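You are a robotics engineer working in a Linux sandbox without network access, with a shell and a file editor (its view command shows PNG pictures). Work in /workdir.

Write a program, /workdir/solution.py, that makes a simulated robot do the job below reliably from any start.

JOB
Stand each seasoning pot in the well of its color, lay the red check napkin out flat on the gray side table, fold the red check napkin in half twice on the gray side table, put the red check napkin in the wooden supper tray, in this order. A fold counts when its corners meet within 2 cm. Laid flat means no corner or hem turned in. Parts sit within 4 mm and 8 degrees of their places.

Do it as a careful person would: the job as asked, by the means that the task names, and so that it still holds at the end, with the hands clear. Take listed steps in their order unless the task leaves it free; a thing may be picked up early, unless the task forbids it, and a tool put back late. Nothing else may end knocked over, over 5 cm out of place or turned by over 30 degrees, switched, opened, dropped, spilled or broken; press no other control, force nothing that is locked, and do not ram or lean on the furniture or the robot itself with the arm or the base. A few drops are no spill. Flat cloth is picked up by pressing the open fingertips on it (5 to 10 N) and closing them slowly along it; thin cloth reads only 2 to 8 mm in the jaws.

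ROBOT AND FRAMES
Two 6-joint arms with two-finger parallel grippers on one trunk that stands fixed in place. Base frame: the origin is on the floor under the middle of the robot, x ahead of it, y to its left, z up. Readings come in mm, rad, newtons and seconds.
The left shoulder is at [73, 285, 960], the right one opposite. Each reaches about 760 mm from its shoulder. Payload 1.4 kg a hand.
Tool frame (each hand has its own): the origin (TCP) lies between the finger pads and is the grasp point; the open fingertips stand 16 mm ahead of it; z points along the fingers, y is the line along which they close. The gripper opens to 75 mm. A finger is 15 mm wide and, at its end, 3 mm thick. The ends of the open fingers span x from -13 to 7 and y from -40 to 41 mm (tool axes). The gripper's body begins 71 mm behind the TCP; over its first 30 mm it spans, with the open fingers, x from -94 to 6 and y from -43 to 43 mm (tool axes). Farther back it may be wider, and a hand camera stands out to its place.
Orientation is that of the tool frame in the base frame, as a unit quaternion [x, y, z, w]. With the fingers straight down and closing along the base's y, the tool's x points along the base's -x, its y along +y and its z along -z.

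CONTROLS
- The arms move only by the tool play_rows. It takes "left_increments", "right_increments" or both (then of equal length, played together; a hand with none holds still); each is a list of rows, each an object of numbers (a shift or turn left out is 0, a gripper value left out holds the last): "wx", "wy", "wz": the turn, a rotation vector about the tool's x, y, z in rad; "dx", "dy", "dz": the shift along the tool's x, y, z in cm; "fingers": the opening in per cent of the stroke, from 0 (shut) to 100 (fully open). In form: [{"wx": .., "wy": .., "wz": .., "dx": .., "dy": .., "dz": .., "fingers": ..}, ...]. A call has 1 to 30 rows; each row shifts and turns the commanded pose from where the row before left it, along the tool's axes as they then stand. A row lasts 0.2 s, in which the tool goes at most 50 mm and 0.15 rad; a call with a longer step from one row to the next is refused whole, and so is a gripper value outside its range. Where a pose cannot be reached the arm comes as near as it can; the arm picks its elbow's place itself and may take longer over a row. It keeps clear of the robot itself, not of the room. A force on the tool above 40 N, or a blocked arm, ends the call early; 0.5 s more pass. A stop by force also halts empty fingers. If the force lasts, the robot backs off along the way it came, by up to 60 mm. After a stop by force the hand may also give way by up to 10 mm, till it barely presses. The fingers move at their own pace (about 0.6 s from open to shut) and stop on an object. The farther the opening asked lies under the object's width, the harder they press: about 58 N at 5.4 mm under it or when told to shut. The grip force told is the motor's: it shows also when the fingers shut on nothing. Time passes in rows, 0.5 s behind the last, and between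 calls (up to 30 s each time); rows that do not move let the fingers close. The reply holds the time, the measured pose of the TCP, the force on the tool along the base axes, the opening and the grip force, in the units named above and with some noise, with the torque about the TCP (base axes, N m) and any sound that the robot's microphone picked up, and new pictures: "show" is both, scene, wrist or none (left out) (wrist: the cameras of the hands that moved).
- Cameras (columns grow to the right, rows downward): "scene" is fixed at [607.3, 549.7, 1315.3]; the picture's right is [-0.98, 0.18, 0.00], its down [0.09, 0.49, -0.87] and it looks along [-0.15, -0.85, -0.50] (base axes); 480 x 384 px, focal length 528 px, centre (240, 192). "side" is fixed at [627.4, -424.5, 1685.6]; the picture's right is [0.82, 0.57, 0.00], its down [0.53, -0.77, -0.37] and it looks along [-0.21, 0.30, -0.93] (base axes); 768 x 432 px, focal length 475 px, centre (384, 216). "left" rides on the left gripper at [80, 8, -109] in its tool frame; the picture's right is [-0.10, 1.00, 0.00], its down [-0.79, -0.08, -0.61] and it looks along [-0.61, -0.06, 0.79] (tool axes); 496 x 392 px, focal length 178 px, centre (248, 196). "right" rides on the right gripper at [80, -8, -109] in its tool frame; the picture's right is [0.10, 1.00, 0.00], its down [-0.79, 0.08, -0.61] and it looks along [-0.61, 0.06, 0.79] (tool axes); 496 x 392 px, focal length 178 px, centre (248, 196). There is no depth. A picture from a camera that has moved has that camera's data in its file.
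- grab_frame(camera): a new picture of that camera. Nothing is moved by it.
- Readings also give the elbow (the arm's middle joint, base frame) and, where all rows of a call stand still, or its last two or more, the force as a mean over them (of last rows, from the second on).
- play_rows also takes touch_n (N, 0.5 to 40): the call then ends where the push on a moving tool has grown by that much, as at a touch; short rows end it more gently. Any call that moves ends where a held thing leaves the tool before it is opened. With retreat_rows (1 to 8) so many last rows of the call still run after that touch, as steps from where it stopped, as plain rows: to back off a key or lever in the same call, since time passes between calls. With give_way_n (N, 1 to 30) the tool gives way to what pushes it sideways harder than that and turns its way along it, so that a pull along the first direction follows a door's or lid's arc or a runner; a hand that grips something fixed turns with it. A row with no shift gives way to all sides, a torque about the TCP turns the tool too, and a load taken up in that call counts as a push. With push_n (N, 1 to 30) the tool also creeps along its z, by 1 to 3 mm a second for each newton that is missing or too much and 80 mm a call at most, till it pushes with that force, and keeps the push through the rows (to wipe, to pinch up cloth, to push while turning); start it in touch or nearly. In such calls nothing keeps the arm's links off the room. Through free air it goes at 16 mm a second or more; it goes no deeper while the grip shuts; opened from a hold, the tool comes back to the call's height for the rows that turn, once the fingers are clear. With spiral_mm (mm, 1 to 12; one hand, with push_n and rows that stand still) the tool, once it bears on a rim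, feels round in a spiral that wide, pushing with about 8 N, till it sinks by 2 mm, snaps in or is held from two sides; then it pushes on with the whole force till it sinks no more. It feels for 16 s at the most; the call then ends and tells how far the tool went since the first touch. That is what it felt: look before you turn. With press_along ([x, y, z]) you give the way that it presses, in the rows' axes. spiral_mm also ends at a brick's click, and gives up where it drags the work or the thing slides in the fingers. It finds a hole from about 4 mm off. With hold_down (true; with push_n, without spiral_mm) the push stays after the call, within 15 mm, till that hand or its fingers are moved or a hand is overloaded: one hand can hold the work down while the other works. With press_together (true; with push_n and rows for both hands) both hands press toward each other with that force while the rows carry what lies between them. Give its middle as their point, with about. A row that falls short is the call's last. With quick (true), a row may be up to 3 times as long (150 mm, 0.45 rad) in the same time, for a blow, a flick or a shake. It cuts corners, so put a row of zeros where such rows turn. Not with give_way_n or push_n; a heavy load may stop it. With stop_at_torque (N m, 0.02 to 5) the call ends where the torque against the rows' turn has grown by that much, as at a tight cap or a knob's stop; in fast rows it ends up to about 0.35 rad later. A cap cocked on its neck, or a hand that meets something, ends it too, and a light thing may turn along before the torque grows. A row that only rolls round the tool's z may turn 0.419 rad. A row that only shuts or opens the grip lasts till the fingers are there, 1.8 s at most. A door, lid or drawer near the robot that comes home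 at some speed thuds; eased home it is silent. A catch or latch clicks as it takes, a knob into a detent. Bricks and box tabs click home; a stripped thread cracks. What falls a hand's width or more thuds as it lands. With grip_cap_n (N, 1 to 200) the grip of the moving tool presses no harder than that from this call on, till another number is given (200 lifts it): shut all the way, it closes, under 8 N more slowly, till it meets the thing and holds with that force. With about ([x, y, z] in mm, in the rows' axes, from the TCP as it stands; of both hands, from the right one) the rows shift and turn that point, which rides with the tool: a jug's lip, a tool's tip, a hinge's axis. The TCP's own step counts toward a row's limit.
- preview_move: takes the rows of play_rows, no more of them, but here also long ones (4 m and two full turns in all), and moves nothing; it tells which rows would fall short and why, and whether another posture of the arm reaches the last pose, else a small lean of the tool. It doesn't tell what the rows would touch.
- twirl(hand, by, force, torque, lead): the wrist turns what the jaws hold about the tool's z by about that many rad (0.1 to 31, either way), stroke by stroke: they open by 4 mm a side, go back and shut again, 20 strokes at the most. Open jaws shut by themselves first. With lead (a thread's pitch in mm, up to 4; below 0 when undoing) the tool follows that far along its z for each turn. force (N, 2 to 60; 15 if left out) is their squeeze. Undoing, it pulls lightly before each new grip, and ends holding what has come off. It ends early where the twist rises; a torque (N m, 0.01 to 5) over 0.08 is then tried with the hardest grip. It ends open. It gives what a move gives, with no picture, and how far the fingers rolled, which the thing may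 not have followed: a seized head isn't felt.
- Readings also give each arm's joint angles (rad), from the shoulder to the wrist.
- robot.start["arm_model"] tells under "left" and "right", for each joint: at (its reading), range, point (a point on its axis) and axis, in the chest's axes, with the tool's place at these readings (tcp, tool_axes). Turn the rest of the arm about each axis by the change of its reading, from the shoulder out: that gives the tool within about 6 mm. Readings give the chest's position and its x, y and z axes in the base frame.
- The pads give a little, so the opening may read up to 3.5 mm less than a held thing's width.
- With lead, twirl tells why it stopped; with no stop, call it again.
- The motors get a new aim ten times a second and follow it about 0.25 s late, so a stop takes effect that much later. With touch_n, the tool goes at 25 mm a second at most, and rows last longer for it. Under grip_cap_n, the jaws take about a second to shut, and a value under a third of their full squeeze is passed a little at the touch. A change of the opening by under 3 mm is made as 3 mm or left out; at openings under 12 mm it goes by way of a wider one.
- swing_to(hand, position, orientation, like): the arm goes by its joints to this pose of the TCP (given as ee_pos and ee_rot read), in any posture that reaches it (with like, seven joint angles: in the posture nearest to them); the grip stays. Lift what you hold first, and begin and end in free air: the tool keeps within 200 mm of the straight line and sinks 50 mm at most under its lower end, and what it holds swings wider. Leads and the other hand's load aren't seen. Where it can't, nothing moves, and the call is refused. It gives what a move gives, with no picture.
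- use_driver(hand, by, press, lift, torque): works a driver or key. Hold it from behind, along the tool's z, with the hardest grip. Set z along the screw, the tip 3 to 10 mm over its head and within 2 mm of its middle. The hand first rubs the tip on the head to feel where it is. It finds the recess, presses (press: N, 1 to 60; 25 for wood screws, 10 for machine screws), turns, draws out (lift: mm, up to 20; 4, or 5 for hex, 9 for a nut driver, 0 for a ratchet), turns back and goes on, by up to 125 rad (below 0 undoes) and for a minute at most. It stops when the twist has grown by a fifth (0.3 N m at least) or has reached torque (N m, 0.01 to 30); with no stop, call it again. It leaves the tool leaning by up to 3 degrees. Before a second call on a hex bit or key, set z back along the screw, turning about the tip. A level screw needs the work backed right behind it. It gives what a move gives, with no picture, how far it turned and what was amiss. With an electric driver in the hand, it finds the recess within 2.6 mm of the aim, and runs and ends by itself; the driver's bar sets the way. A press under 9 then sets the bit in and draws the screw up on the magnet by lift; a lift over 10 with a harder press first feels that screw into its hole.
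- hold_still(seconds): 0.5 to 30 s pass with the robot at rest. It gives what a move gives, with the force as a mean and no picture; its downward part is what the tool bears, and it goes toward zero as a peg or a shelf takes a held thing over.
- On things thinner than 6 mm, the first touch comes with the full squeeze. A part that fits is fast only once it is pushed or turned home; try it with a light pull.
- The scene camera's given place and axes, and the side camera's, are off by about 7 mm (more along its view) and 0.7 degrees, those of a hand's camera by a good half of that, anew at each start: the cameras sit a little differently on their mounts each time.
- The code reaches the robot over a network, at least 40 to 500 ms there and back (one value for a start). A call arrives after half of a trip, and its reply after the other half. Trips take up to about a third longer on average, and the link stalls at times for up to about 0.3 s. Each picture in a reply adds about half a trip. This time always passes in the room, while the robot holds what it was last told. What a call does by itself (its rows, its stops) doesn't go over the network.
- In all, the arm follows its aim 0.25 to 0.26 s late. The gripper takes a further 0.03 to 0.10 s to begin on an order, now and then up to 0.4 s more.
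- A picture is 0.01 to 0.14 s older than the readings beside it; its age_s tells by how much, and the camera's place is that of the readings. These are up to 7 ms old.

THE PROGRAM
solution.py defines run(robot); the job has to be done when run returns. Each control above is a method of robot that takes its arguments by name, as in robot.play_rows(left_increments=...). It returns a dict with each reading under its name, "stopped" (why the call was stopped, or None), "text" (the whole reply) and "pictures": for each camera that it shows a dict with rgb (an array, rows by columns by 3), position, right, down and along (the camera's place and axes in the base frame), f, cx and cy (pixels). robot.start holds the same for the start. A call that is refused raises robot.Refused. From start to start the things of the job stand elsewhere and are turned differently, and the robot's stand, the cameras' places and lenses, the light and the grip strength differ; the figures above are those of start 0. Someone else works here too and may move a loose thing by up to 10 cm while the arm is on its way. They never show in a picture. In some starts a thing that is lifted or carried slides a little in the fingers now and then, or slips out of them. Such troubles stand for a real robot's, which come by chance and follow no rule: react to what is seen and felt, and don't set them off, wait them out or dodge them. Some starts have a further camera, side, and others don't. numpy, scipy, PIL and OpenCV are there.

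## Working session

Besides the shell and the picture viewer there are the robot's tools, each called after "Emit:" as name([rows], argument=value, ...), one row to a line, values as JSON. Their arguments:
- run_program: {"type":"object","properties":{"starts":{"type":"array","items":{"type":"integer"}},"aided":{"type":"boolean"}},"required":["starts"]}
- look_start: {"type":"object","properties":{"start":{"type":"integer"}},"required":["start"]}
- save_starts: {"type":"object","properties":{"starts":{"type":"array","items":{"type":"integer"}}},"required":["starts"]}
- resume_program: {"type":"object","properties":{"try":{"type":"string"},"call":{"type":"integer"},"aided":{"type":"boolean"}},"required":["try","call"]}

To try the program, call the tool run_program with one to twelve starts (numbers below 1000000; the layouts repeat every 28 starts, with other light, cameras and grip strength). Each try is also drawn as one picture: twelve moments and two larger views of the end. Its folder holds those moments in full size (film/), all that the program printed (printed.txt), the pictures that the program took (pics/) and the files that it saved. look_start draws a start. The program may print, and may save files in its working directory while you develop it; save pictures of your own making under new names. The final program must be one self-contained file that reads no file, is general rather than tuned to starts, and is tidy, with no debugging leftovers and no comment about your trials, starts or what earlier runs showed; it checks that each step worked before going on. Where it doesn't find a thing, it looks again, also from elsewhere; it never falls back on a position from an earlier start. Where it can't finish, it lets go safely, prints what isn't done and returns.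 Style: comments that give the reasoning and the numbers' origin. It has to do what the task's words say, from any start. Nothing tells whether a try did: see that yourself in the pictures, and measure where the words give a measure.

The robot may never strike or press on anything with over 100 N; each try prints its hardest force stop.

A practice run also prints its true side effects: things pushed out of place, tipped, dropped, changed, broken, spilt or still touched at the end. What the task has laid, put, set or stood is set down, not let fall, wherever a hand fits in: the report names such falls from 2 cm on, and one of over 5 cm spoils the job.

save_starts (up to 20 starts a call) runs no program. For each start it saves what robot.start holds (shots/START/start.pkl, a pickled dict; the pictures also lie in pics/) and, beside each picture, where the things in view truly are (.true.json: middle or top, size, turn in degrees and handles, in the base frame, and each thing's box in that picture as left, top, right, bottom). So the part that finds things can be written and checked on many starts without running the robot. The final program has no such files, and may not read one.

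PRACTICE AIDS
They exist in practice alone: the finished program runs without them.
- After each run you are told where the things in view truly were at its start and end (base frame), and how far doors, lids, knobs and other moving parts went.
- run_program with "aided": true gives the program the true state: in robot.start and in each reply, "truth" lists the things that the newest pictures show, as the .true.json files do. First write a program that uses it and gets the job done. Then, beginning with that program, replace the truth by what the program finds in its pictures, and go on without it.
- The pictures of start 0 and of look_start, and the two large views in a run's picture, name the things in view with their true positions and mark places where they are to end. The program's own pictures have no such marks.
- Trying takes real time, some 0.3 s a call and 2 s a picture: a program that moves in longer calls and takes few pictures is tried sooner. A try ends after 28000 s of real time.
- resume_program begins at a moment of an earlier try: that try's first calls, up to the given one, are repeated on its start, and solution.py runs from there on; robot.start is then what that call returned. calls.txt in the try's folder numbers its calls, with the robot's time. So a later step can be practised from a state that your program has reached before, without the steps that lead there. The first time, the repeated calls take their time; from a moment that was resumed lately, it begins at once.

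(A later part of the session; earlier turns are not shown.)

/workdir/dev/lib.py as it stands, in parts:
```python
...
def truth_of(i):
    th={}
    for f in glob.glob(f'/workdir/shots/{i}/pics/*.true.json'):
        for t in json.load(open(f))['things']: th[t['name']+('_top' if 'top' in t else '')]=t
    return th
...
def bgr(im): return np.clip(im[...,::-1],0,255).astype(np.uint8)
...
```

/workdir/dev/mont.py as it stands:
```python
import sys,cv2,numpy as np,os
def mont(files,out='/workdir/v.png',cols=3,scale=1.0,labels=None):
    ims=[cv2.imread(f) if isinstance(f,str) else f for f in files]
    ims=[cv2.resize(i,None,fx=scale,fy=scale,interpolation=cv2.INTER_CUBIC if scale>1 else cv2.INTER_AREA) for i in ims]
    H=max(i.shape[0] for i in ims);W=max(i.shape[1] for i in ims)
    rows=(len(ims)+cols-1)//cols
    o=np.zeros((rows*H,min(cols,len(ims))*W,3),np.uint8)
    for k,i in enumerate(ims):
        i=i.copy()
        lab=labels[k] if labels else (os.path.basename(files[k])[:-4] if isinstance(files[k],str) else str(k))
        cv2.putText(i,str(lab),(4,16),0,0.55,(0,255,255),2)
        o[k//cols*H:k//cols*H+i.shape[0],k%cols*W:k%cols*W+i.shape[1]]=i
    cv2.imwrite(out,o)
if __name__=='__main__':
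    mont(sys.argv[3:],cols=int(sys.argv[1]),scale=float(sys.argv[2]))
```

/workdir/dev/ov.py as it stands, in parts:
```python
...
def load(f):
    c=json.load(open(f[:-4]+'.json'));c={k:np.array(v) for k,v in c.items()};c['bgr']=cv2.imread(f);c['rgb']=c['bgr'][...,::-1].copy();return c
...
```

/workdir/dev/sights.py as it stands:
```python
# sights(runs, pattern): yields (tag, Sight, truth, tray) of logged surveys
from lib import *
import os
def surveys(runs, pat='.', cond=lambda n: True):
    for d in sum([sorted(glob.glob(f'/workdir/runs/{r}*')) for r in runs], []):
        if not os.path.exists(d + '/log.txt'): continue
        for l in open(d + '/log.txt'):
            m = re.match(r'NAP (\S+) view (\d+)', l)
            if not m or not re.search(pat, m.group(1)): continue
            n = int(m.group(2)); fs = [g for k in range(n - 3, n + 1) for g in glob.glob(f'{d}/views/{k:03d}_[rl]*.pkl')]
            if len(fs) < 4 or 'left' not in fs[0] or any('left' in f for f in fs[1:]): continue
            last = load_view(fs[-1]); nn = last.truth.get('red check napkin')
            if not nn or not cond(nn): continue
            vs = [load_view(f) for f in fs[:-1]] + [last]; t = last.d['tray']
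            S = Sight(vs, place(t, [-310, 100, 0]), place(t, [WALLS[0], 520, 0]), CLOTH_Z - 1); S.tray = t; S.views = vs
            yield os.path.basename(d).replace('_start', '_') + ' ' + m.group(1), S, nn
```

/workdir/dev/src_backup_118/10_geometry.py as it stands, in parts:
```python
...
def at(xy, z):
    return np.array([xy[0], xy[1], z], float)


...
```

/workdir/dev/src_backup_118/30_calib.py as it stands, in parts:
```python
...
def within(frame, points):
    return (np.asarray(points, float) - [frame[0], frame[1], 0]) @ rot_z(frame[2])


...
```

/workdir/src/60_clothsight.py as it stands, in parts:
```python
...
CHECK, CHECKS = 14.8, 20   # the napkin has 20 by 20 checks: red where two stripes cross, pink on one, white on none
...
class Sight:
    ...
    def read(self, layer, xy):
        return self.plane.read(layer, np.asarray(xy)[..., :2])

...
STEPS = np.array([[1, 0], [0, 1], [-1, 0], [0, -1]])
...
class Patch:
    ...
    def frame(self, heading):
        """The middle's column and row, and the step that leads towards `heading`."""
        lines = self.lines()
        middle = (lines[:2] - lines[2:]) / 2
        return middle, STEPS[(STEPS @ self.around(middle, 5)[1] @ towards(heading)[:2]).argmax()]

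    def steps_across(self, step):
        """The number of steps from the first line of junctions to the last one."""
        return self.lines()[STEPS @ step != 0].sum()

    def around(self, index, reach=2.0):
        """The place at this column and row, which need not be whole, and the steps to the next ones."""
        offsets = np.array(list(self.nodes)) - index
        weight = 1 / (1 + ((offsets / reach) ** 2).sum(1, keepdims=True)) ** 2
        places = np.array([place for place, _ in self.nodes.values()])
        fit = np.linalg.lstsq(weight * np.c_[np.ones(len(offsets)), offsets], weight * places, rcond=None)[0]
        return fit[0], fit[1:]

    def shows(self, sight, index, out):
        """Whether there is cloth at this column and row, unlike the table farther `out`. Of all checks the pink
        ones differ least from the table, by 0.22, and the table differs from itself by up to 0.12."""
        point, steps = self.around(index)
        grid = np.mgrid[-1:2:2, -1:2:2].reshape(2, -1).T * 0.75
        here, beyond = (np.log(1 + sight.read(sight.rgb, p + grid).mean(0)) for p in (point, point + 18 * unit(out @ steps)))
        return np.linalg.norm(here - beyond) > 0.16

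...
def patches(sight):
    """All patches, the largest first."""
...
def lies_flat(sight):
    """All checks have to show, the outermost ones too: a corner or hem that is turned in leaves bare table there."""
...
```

View /workdir/v.png

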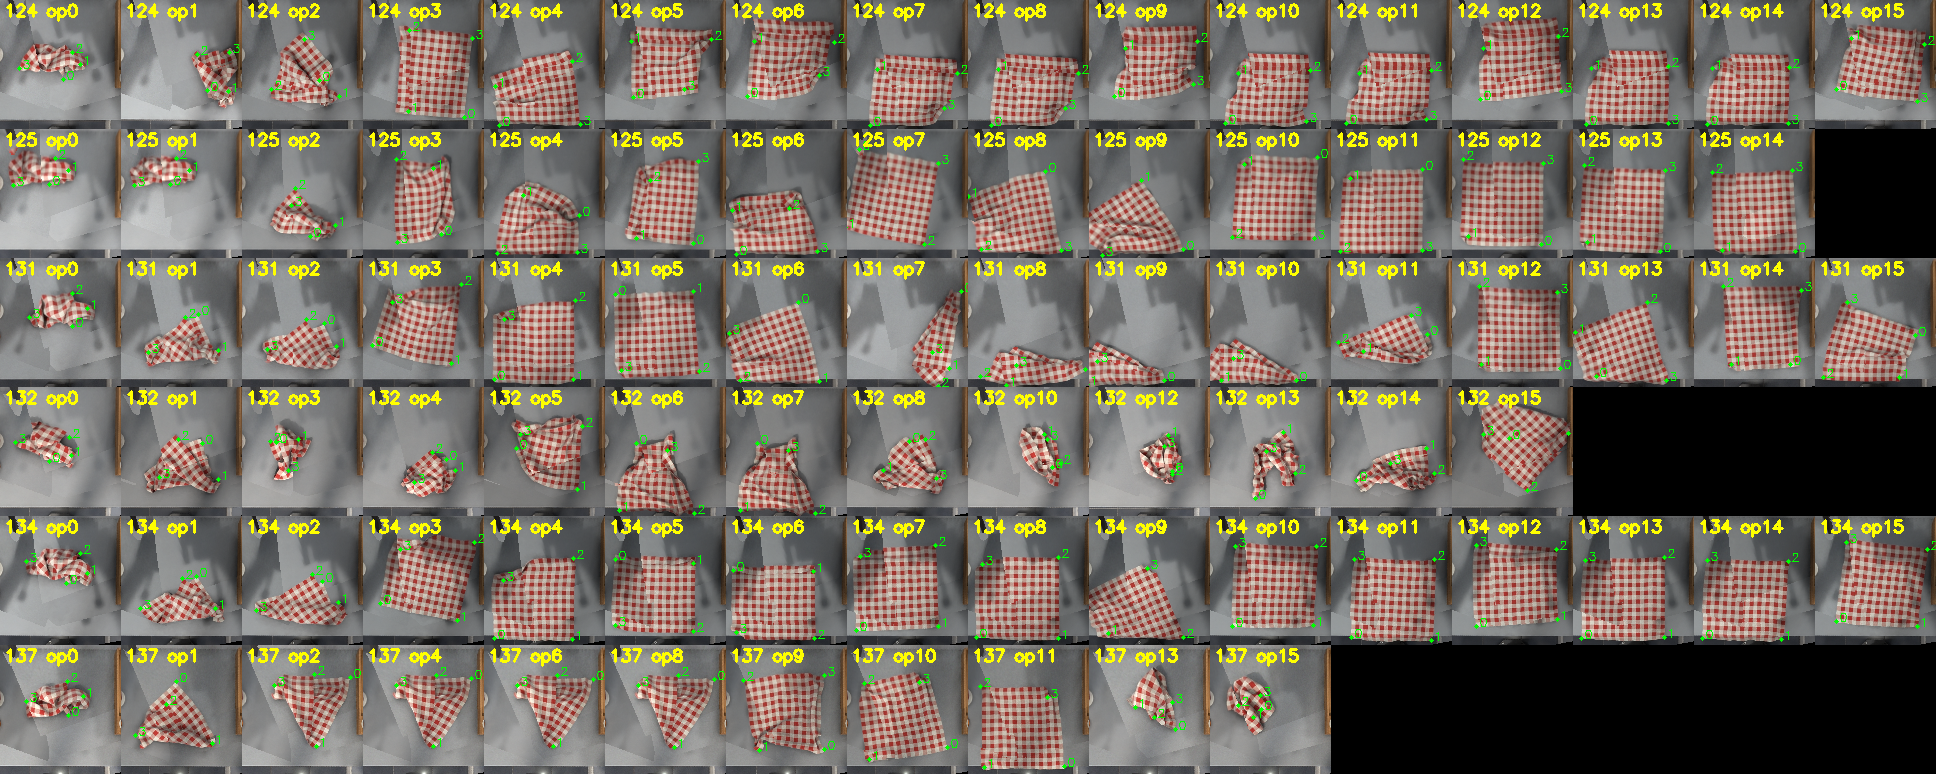

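```bash
cd /workdir; python3 - <<'E'
import glob,re,numpy as np
for d in sorted(glob.glob('/workdir/runs/119_*')):
    L=open(d+'/log.txt').read().split('\n'); n=0
    for i,l in enumerate(L):
        if l.startswith('OP scoop'):
            j=[k for k in range(i+1,len(L)) if L[k].startswith('NAP op') or k==len(L)-1][0]; B=L[i:j]
            undo=any('undo' in b for b in B); n+=undo
            if undo and n>3: continue
            nap=[x for x in L[:i] if x.startswith('NAP op')][-1]
            c=np.array(eval(re.search(r'\[\[.*\]\]',nap).group(0)));near=np.argsort(c[:,0])[:2]; near=near[np.argsort(-c[near,1])]
            o=f"{d[-3:]} {nap.split()[1]:5} {'UNDO' if undo else 'ok  '} {l.split()[1][5:]:5} vis {re.search(r'\[\[.*?\]\]',l).group(0).replace('.0','')} true {(c[near]-[0,0,740]).tolist()}"
            for b in B:
                if b.startswith('   close'): o+=' '+re.sub(r' +',' ',b).split('[')[1].split()[0]+'/'+b.split()[-1]
                if b.startswith('   low w'): o+=' low '+str(np.array(eval(b[b.index('[['):]))[near][:,[0,2]].tolist())
                if b.startswith('   shut w'): o+=' w '+' '.join(b.split()[2:4])+' '+str(np.array(eval(b[b.index('[['):]))[near][:,2].tolist())
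            print(o.replace(', ',','))
E
```

```text
124 op7   UNDO Hem   vis [[-282,423],[-273,178]] true [[-284,443,-6],[-221,180,3]] -1.4/0.09 0.8/0.14 low [[-281,-8],[-218,3]] w 0.0 0.0 [-9,3]
124 op10  UNDO Hem   vis [[-276,451],[-274,208]] true [[-276,472,-3],[-269,184,5]] -0.6/0.16 1.7/0.12 low [[-271,-7],[-264,-8]] w 0.0 2.0 [-9,3]
124 op13  UNDO Hem   vis [[-276,461],[-278,256]] true [[-277,479,-5],[-274,188,-11]] -1.6/0.06 0.5/0.03 low [[-271,-11],[-271,-11]] w 0.0 2.1 [-7,-13]
124 op16  ok   Hem   vis [[-271,459],[-269,209]] true [[-281,477,-10],[-274,185,-14]] -1.5/0.07 0.5/0.03 low [[-267,-20],[-266,-17]] w 1.6 2.1 [1,0]
125 op4   ok   Hem   vis [[-282,400],[-277,216]] true [[-277,482,-17],[-274,196,-8]] 3.6/0.18 -1.7/0.05 low [[-274,-18],[-272,-8]] w 1.8 1.5 [-18,28]
125 op6   ok   Hem   vis [[-272,477],[-278,224]] true [[-280,493,-26],[-272,201,-3]] 3.5/0.11 -0.5/0.03 low [[-268,-30],[-270,-4]] w 2.2 1.8 [2,27]
125 op11  ok   Hem   vis [[-276,476],[-274,227]] true [[-272,495,-7],[-269,204,-7]] 3.3/0.04 -1.5/0.02 low [[-269,-8],[-267,-7]] w 1.8 1.5 [29,27]
125 op22  ok   Hem   vis [[-275,460],[-271,228]] true [[-254,469,17],[-270,207,-3]] 2.7/0.06 -1.5/0.03 low [[-252,17],[-268,-3]] w 1.8 2.0 [32,28]
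125 op24  ok   Hem   vis [[-276,439],[-277,206]] true [[-270,458,-6],[-265,173,-6]] 3.3/0.08 -1.3/0.03 low [[-268,-5],[-263,-6]] w 1.8 1.5 [25,9]
125 op26  ok   Sheet vis [[-274,436],[-276,191]] true [[-270,449,15],[-273,169,-6]] 4.2/0.11 -0.5/0.03 low [[-269,13],[-271,-6]] w 1.8 1.8 [32,27]
125 op29  ok   Sheet vis [[-278,431],[-277,326]] true [[-272,449,-4],[-277,446,-9]] 4.6/0.07 -2.2/0.14 low [[-270,-4],[-266,-15]] w 2.2 2.0 [28,4]
126 op7   UNDO Hem   vis [[-278,445],[-273,192]] true [[-270,462,-10],[-233,187,1]] 2.5/0.21 -2.5/0.25 low [[-267,-10],[-230,1]] w 0.0 2.0 [-12,0]
126 op15  ok   Hem   vis [[-275,411],[-275,231]] true [[-265,493,-13],[-264,211,-13]] 2.5/0.07 -2./0.03 low [[-261,-13],[-261,-13]] w 1.4 1.7 [-13,21]
126 op17  ok   Sheet vis [[-274,438],[-275,194]] true [[-268,453,-4],[-271,168,-6]] 3.3/0.12 -2.3/0.03 low [[-265,-4],[-268,-6]] w 1.7 2.3 [24,15]
126 op20  UNDO Sheet vis [[-274,425],[-274,327]] true [[-280,444,-1],[-283,440,-25]] 3.5/0.19 -2.3/0.15 low [[-269,-15],[-264,-33]] w 0.0 0.0 [-7,-29]
126 op22  UNDO Sheet vis [[-276,425],[-281,327]] true [[-281,446,-9],[-277,442,-31]] 2.3/0.18 -2.3/0.15 low [[-275,-12],[-270,-32]] w 0.0 0.0 [-10,-31]
127 op5   ok   Sheet vis [[-275,439],[-276,190]] true [[-272,457,-3],[-274,165,-5]] 1.7/0.05 -0.5/0.03 low [[-270,-3],[-271,-5]] w 1.5 1.7 [30,26]
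127 op8   ok   Sheet vis [[-276,431],[-276,327]] true [[-276,451,-1],[-272,450,1]] 2.5/0.05 -2.5/0.1 low [[-273,-3],[-269,-1]] w 2.7 2.2 [25,32]
128 op3   ok   Hem   vis [[-273,472],[-271,223]] true [[-270,492,-8],[-264,204,-2]] -1.2/0.08 -0.4/0.05 low [[-272,-8],[-263,-2]] w 7.7 7.4 [33,28]
128 op5   ok   Sheet vis [[-276,477],[-278,232]] true [[-269,500,-7],[-270,214,17]] -0.3/0.04 -0.3/0.03 low [[-271,-7],[-269,17]] w 2.3 1.8 [13,32]
128 op8   ok   Sheet vis [[-280,389],[-275,286]] true [[-278,407,8],[-277,404,-3]] 1.5/0.12 0.2/0.12 low [[-279,8],[-278,-3]] w 2.3 2.3 [29,26]
129 op3   ok   Sheet vis [[-274,432],[-277,194]] true [[-275,450,-8],[-276,172,2]] -1.5/0.05 -2.7/0.02 low [[-271,-8],[-273,2]] w 2.4 1.7 [31,28]
129 op6   UNDO Sheet vis [[-280,396],[-277,282]] true [[-284,400,-17],[-277,399,-8]] -0.2/0.18 -2.2/0.22 low [[-279,-18],[-273,-8]] w 0.0 2.7 [-19,6]
129 op8   UNDO Sheet vis [[-278,399],[-280,286]] true [[-281,404,-11],[-282,401,-22]] -0.5/0.13 -2.2/0.29 low [[-272,-15],[-278,-23]] w 1.7 0.0 [1,-23]
129 op10  UNDO Sheet vis [[-286,403],[-281,286]] true [[-267,409,-3],[-281,402,-28]] -1.5/0.16 -2.3/0.23 low [[-263,-3],[-277,-28]] w 1.4 0.0 [1,-23]
129 op22  ok   Sheet vis [[-277,446],[-276,325]] true [[-278,448,-5],[-279,446,-6]] -1.4/0.06 -2.6/0.25 low [[-274,-5],[-274,-6]] w 1.7 2.0 [13,10]
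129 op24  ok   Hem   vis [[-282,353],[-279,240]] true [[-143,380,2],[-262,260,19]] 0./0.24 -2.4/0.17 low [[-139,2],[-259,19]] w 4.8 3.1 [2,23]
130 op3   ok   Sheet vis [[-277,475],[-274,228]] true [[-273,495,-7],[-270,204,-11]] 4.5/0.08 0.3/0.04 low [[-268,-7],[-267,-11]] w 1.8 1.6 [0,28]
130 op6   ok   Sheet vis [[-279,427],[-277,324]] true [[-281,445,-14],[-280,443,8]] 4.5/0.22 0.5/0.12 low [[-274,-19],[-277,8]] w 1.9 2.2 [-8,31]
131 op4   ok   Hem   vis [[-275,476],[-280,235]] true [[-267,492,-6],[-265,212,-13]] 7.5/0.04 0.5/0.03 low [[-266,-6],[-263,-13]] w 1.6 1.8 [18,28]
131 op16  ok   Hem   vis [[-276,476],[-277,226]] true [[-269,494,1],[-264,221,13]] 7.7/0.06 1.3/0.05 low [[-268,1],[-263,13]] w 1.8 1.8 [15,31]
131 op18  ok   Hem   vis [[-279,423],[-275,189]] true [[-267,443,-8],[-269,165,-3]] 7.6/0.08 1.3/0.01 low [[-265,-8],[-267,-3]] w 1.8 1.6 [20,25]
131 op20  ok   Sheet vis [[-274,439],[-275,188]] true [[-267,455,-2],[-268,171,11]] 7.7/0.05 1.3/0.02 low [[-266,-2],[-266,12]] w 1.6 1.8 [29,35]
131 op23  ok   Sheet vis [[-278,390],[-275,294]] true [[-271,403,1],[-272,391,8]] 8.2/0.25 0.6/0.29 low [[-269,1],[-270,8]] w 2.3 2.1 [29,24]
132 op6   UNDO Hem   vis [[-274,464],[-279,296]] true [[-272,479,-10],[-283,211,-10]] -0.5/0.1 4.4/0.29 low [[-264,-13],[-280,-10]]
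133 op3   ok   Hem   vis [[-276,475],[-273,225]] true [[-275,487,-7],[-271,202,-6]] 2.5/0.1 -1.5/0.05 low [[-265,-14],[-268,-6]] w 2.0 1.7 [7,23]
133 op9   ok   Sheet vis [[-277,440],[-274,188]] true [[-273,447,10],[-268,163,-1]] 2.8/0.11 -0.7/0.02 low [[-270,10],[-265,-1]] w 1.7 2.0 [30,26]
133 op12  UNDO Sheet vis [[-284,437],[-285,335]] true [[-270,448,3],[-272,446,-20]] 3.5/0.19 -0.8/0.13 low [[-267,3],[-269,-20]] w 1.7 0.0 [23,6]
133 op15  UNDO Sheet vis [[-282,437],[-283,333]] true [[-266,451,-13],[-267,449,3]] 4./0.3 -1.8/0.1 low [[-262,-13],[-263,3]] w 0.0 0.0 [-14,0]
133 op18  UNDO Sheet vis [[-283,435],[-286,336]] true [[-265,452,-13],[-267,448,2]] 3.8/0.28 -1.5/0.12 low [[-262,-13],[-264,2]] w 0.0 0.0 [-16,0]
134 op4   ok   Hem   vis [[-274,472],[-276,232]] true [[-271,494,-11],[-273,215,-8]] 1.7/0.05 0./0.05 low [[-268,-12],[-269,-8]] w 1.9 1.9 [0,10]
134 op6   ok   Hem   vis [[-274,456],[-276,234]] true [[-250,492,6],[-271,216,-8]] 3./0.26 -0.7/0.04 low [[-250,6],[-269,-8]] w 1.5 2.2 [7,14]
134 op13  UNDO Hem   vis [[-278,446],[-271,225]] true [[-270,499,-14],[-268,206,0]] 2.5/0.07 0.5/0.06 low [[-269,-14],[-267,0]] w 0.0 1.9 [-15,26]
134 op16  ok   Hem   vis [[-279,404],[-277,185]] true [[-269,458,-14],[-274,167,1]] 3./0.08 0.5/0.07 low [[-268,-15],[-272,1]] w 2.2 2.2 [-4,13]
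134 op18  ok   Hem   vis [[-274,459],[-273,209]] true [[-268,478,7],[-270,191,-1]] 2.6/0.1 -0.5/0.03 low [[-268,7],[-268,-1]] w 1.6 1.6 [15,30]
137 op11  ok   Hem   vis [[-275,460],[-272,209]] true [[-270,468,11],[-268,185,1]] 3.7/0.07 3.3/0.03 low [[-268,11],[-265,0]] w 1.9 1.9 [23,12]
137 op16  ok   Hem   vis [[-275,390],[-270,205]] true [[-244,364,5],[-242,248,8]] 11.8/0.38 10.8/0.29 low [[-242,5],[-240,8]] w 2.6 2.6 [6,0]
137 op18  UNDO Hem   vis [[-271,430],[-272,201]] true [[-268,442,8],[-279,191,-1]] 6.5/0.13 4.4/0.12 low [[-261,-12],[-264,-16]] w 0.0 2.2 [-5,0]
```

```bash
cd /workdir/dev; cat > t62.py <<'E'
from sights import *
ims=[];lab=[]
for tag,S,nn in surveys(sys.argv[1].split(','),'op',lambda n:(n.get('lies_open') or 0)>.93):
    p=S.patches[0]; c=np.array(nn['own_corners'],float); sides=np.linalg.norm(c-np.roll(c,1,0),axis=1)
    middle,half=p.frame(0)[0],9.5
    bad=[(k,round(s)) for k,(out,along) in enumerate(zip(STEPS,np.roll(STEPS,1,0))) for s in np.linspace(-half,half,CHECKS) if not p.shows(S,middle+half*out+s*along,out)]
    where=[within(S.tray,at(p.around(middle+half*STEPS[k]+s*np.roll(STEPS,1,0)[k])[0],0))[:2].round().astype(int).tolist() for k,s in bad]
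    f=lies_flat(S)
    print(tag,nn['lies_open'],nn['top_z'],int(sides.min()),'FLAT' if f else '    ',len(p.nodes),[int(p.steps_across(s)) for s in STEPS[:2]],len(bad),where[:3])
    if not f and sides.min()>274: ims.append(cv2.resize(bgr(S.rgb*1.1).transpose(0,1,2)[::-1,::-1],None,fx=1,fy=1));lab.append(tag[4:])
mont(ims[:18],cols=6,labels=lab[:18])
E
python3 t62.py 119
```

```text
119_125 op7 0.98 748.0 286      352 [18, 18] 9 [[-188, 542], [-158, 535], [-158, 535]]
119_125 op10 0.97 748.0 261      359 [18, 18] 2 [[72, 442], [78, 434]]
119_125 op11 0.96 748.0 257      362 [18, 18] 2 [[22, 500], [29, 492]]
119_125 op12 0.98 756.0 265      366 [18, 18] 3 [[-242, 497], [-212, 495], [-234, 504]]
119_125 op13 0.98 756.0 264 FLAT 364 [18, 18] 0 []
119_125 op14 0.96 751.0 264      359 [18, 18] 2 [[-277, 456], [-283, 447]]
119_125 op16 0.96 751.0 264      360 [18, 18] 2 [[-282, 447], [-276, 457]]
119_125 op18 0.96 751.0 264      362 [18, 18] 2 [[-283, 446], [-277, 457]]
119_125 op20 0.96 751.0 264      362 [18, 18] 3 [[-283, 447], [-275, 368], [-277, 457]]
119_125 op22 0.95 759.0 263      368 [18, 18] 1 [[-267, 498]]
119_125 op23 0.97 755.0 281 FLAT 363 [18, 18] 0 []
119_125 op24 0.97 753.0 282      360 [18, 18] 2 [[-276, 178], [-269, 170]]
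119_125 op25 0.97 759.0 277 FLAT 363 [18, 18] 0 []
119_125 op26 0.97 759.0 280 FLAT 363 [18, 18] 0 []
119_126 op16 0.96 755.0 278 FLAT 361 [18, 18] 0 []
119_126 op17 0.96 754.0 284 FLAT 357 [18, 18] 0 []
119_127 op4 0.97 750.0 280 FLAT 355 [18, 18] 0 []
119_127 op5 0.98 747.0 286 FLAT 361 [18, 18] 0 []
119_128 op4 0.97 760.0 274 FLAT 364 [18, 18] 0 []
119_128 op5 0.98 757.0 281 FLAT 363 [18, 18] 0 []
119_129 op2 0.95 752.0 279 FLAT 353 [18, 18] 0 []
119_129 op3 0.96 751.0 278 FLAT 357 [18, 18] 0 []
119_130 op3 0.95 750.0 277 FLAT 361 [18, 18] 0 []
119_131 op5 0.97 753.0 274      360 [18, 18] 1 [[-257, 485]]
119_131 op12 0.97 759.0 271      360 [18, 18] 1 [[-224, 409]]
119_131 op17 0.98 754.0 281 FLAT 361 [18, 18] 0 []
119_131 op18 0.98 753.0 278      360 [18, 18] 2 [[-275, 453], [-268, 462]]
119_131 op19 0.97 753.0 277 FLAT 360 [18, 18] 0 []
119_131 op20 0.99 753.0 284 FLAT 361 [18, 18] 0 []
119_133 op3 0.96 761.0 268      355 [18, 18] 2 [[21, 498], [14, 504]]
119_133 op4 0.97 755.0 281 FLAT 361 [18, 18] 0 []
119_133 op5 0.98 755.0 283      342 [17, 18] 3 [[25, 380], [26, 350], [34, 491]]
119_133 op6 0.95 755.0 264      336 [18, 18] 4 [[63, 446], [11, 443], [42, 441]]
119_133 op7 0.95 749.0 282      344 [18, 18] 0 []
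119_133 op8 0.95 760.0 267 FLAT 350 [18, 18] 0 []
119_133 op9 0.96 750.0 280 FLAT 346 [18, 18] 0 []
119_134 op7 0.96 760.0 265      319 [18, 18] 4 [[51, 512], [53, 486], [53, 486]]
119_134 op8 0.97 759.0 262      355 [18, 18] 6 [[-269, 439], [-273, 471], [-273, 471]]
119_134 op10 0.96 757.0 283 FLAT 361 [18, 18] 0 []
119_134 op11 0.96 757.0 279      348 [18, 18] 7 [[-279, 451], [-278, 227], [-278, 227]]
119_134 op12 0.94 755.0 251      339 [18, 18] 8 [[63, 242], [74, 213], [74, 213]]
119_134 op13 0.98 752.0 279      358 [18, 18] 2 [[-270, 468], [-273, 498]]
119_134 op14 0.95 751.0 278      337 [17, 18] 15 [[-277, 210], [17, 196], [-282, 217]]
119_134 op15 0.96 754.0 280 FLAT 360 [18, 18] 0 []
119_134 op16 0.95 754.0 278      356 [18, 18] 3 [[-281, 449], [-271, 427], [-274, 456]]
119_134 op19 0.97 756.0 279      358 [18, 18] 1 [[-231, 198]]
119_134 op20 0.96 756.0 272      350 [18, 18] 8 [[-266, 205], [-261, 234], [-268, 407]]
119_134 op21 0.96 756.0 271 FLAT 357 [18, 18] 0 []
119_137 op11 0.94 758.0 241      343 [18, 18] 7 [[-269, 305], [30, 212], [3, 212]]
```

View /workdir/v.png

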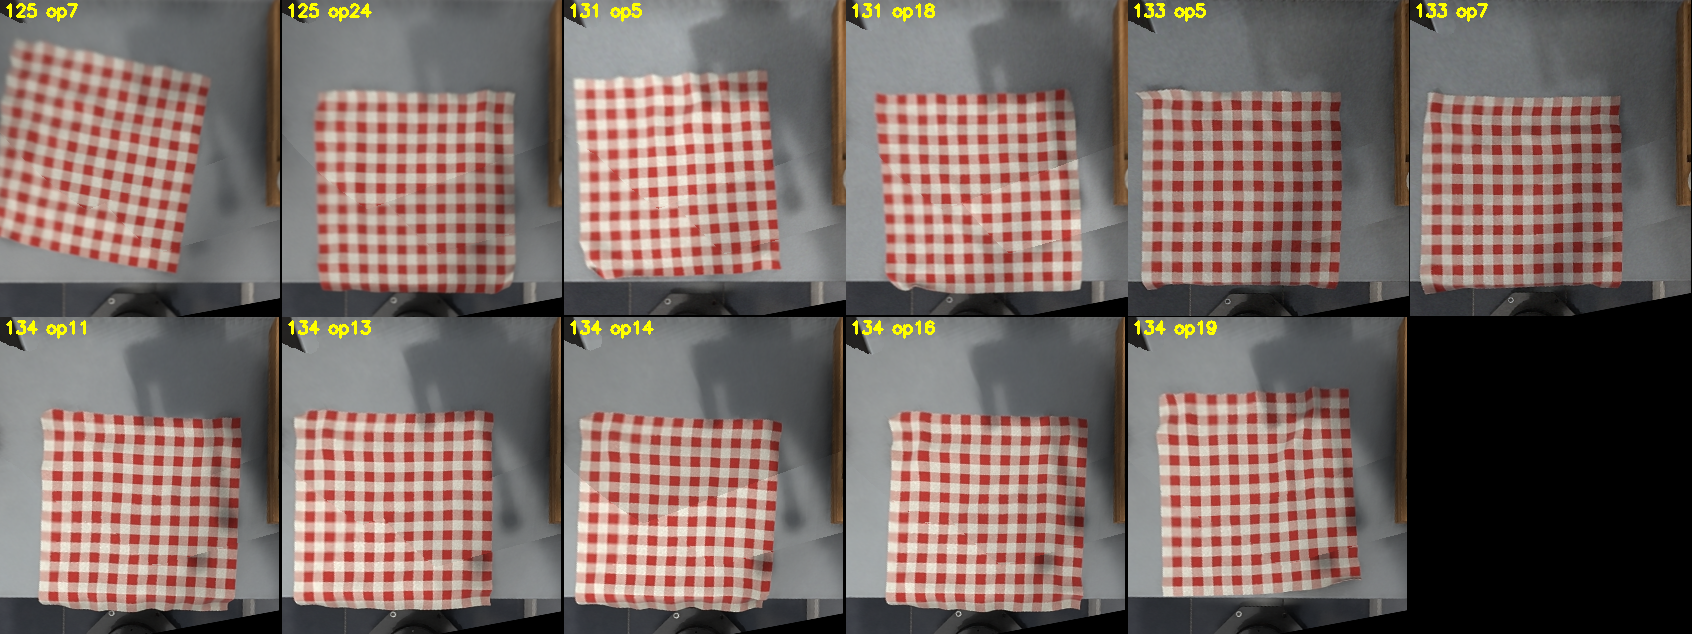

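```bash
cd /workdir/dev; python3 - <<'E'
from lib import *
import os
ims=[]
for s in (0,6,1,2,3,5,7,9):
    for f in glob.glob(f'/workdir/shots/{s}/pics/*_left.png')+glob.glob(f'/workdir/shots/{s}/pics/*_scene.png'):
        j=json.load(open(f[:-4]+'.json')); print(s,os.path.basename(f),np.round(j.get('position')))
for s,c in ((6,'scene'),(2,'scene'),(0,'left'),(3,'scene')):
    im=cv2.imread(glob.glob(f'/workdir/shots/{s}/pics/*_{c}.png')[0]); ims.append(cv2.resize(im,(840,672),interpolation=cv2.INTER_CUBIC))
mont(ims,cols=2,labels=['']*4)
print([ (k,v) for k,v in truth_of(0).items() if 'table' in k])
E
```

```text
0 000_left.png [ 192.   11. 1067.]
0 000_scene.png [ 607.  550. 1315.]
6 000_left.png [ 191.   34. 1095.]
6 000_scene.png [ 223.  791. 1688.]
1 000_left.png [ 192.   27. 1098.]
1 000_scene.png [ 531.  528. 1428.]
2 000_left.png [ 192.  -12. 1067.]
2 000_scene.png [ 515. -325. 2076.]
3 000_left.png [ 188.   65. 1067.]
3 000_scene.png [ 261.  -58. 2090.]
5 000_left.png [ 194.    7. 1067.]
5 000_scene.png [ 453.  353. 1567.]
7 000_left.png [ 194.   13. 1067.]
7 000_scene.png [ 564.  348. 1518.]
9 000_left.png [ 189.  -36. 1068.]
9 000_scene.png [ 521.  283. 1551.]
[('gray side table_top', {'name': 'gray side table', 'top': [535.0, 65.0, 740.0], 'size': [1200.0, 410.0], 'yaw': -90.0})]
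```

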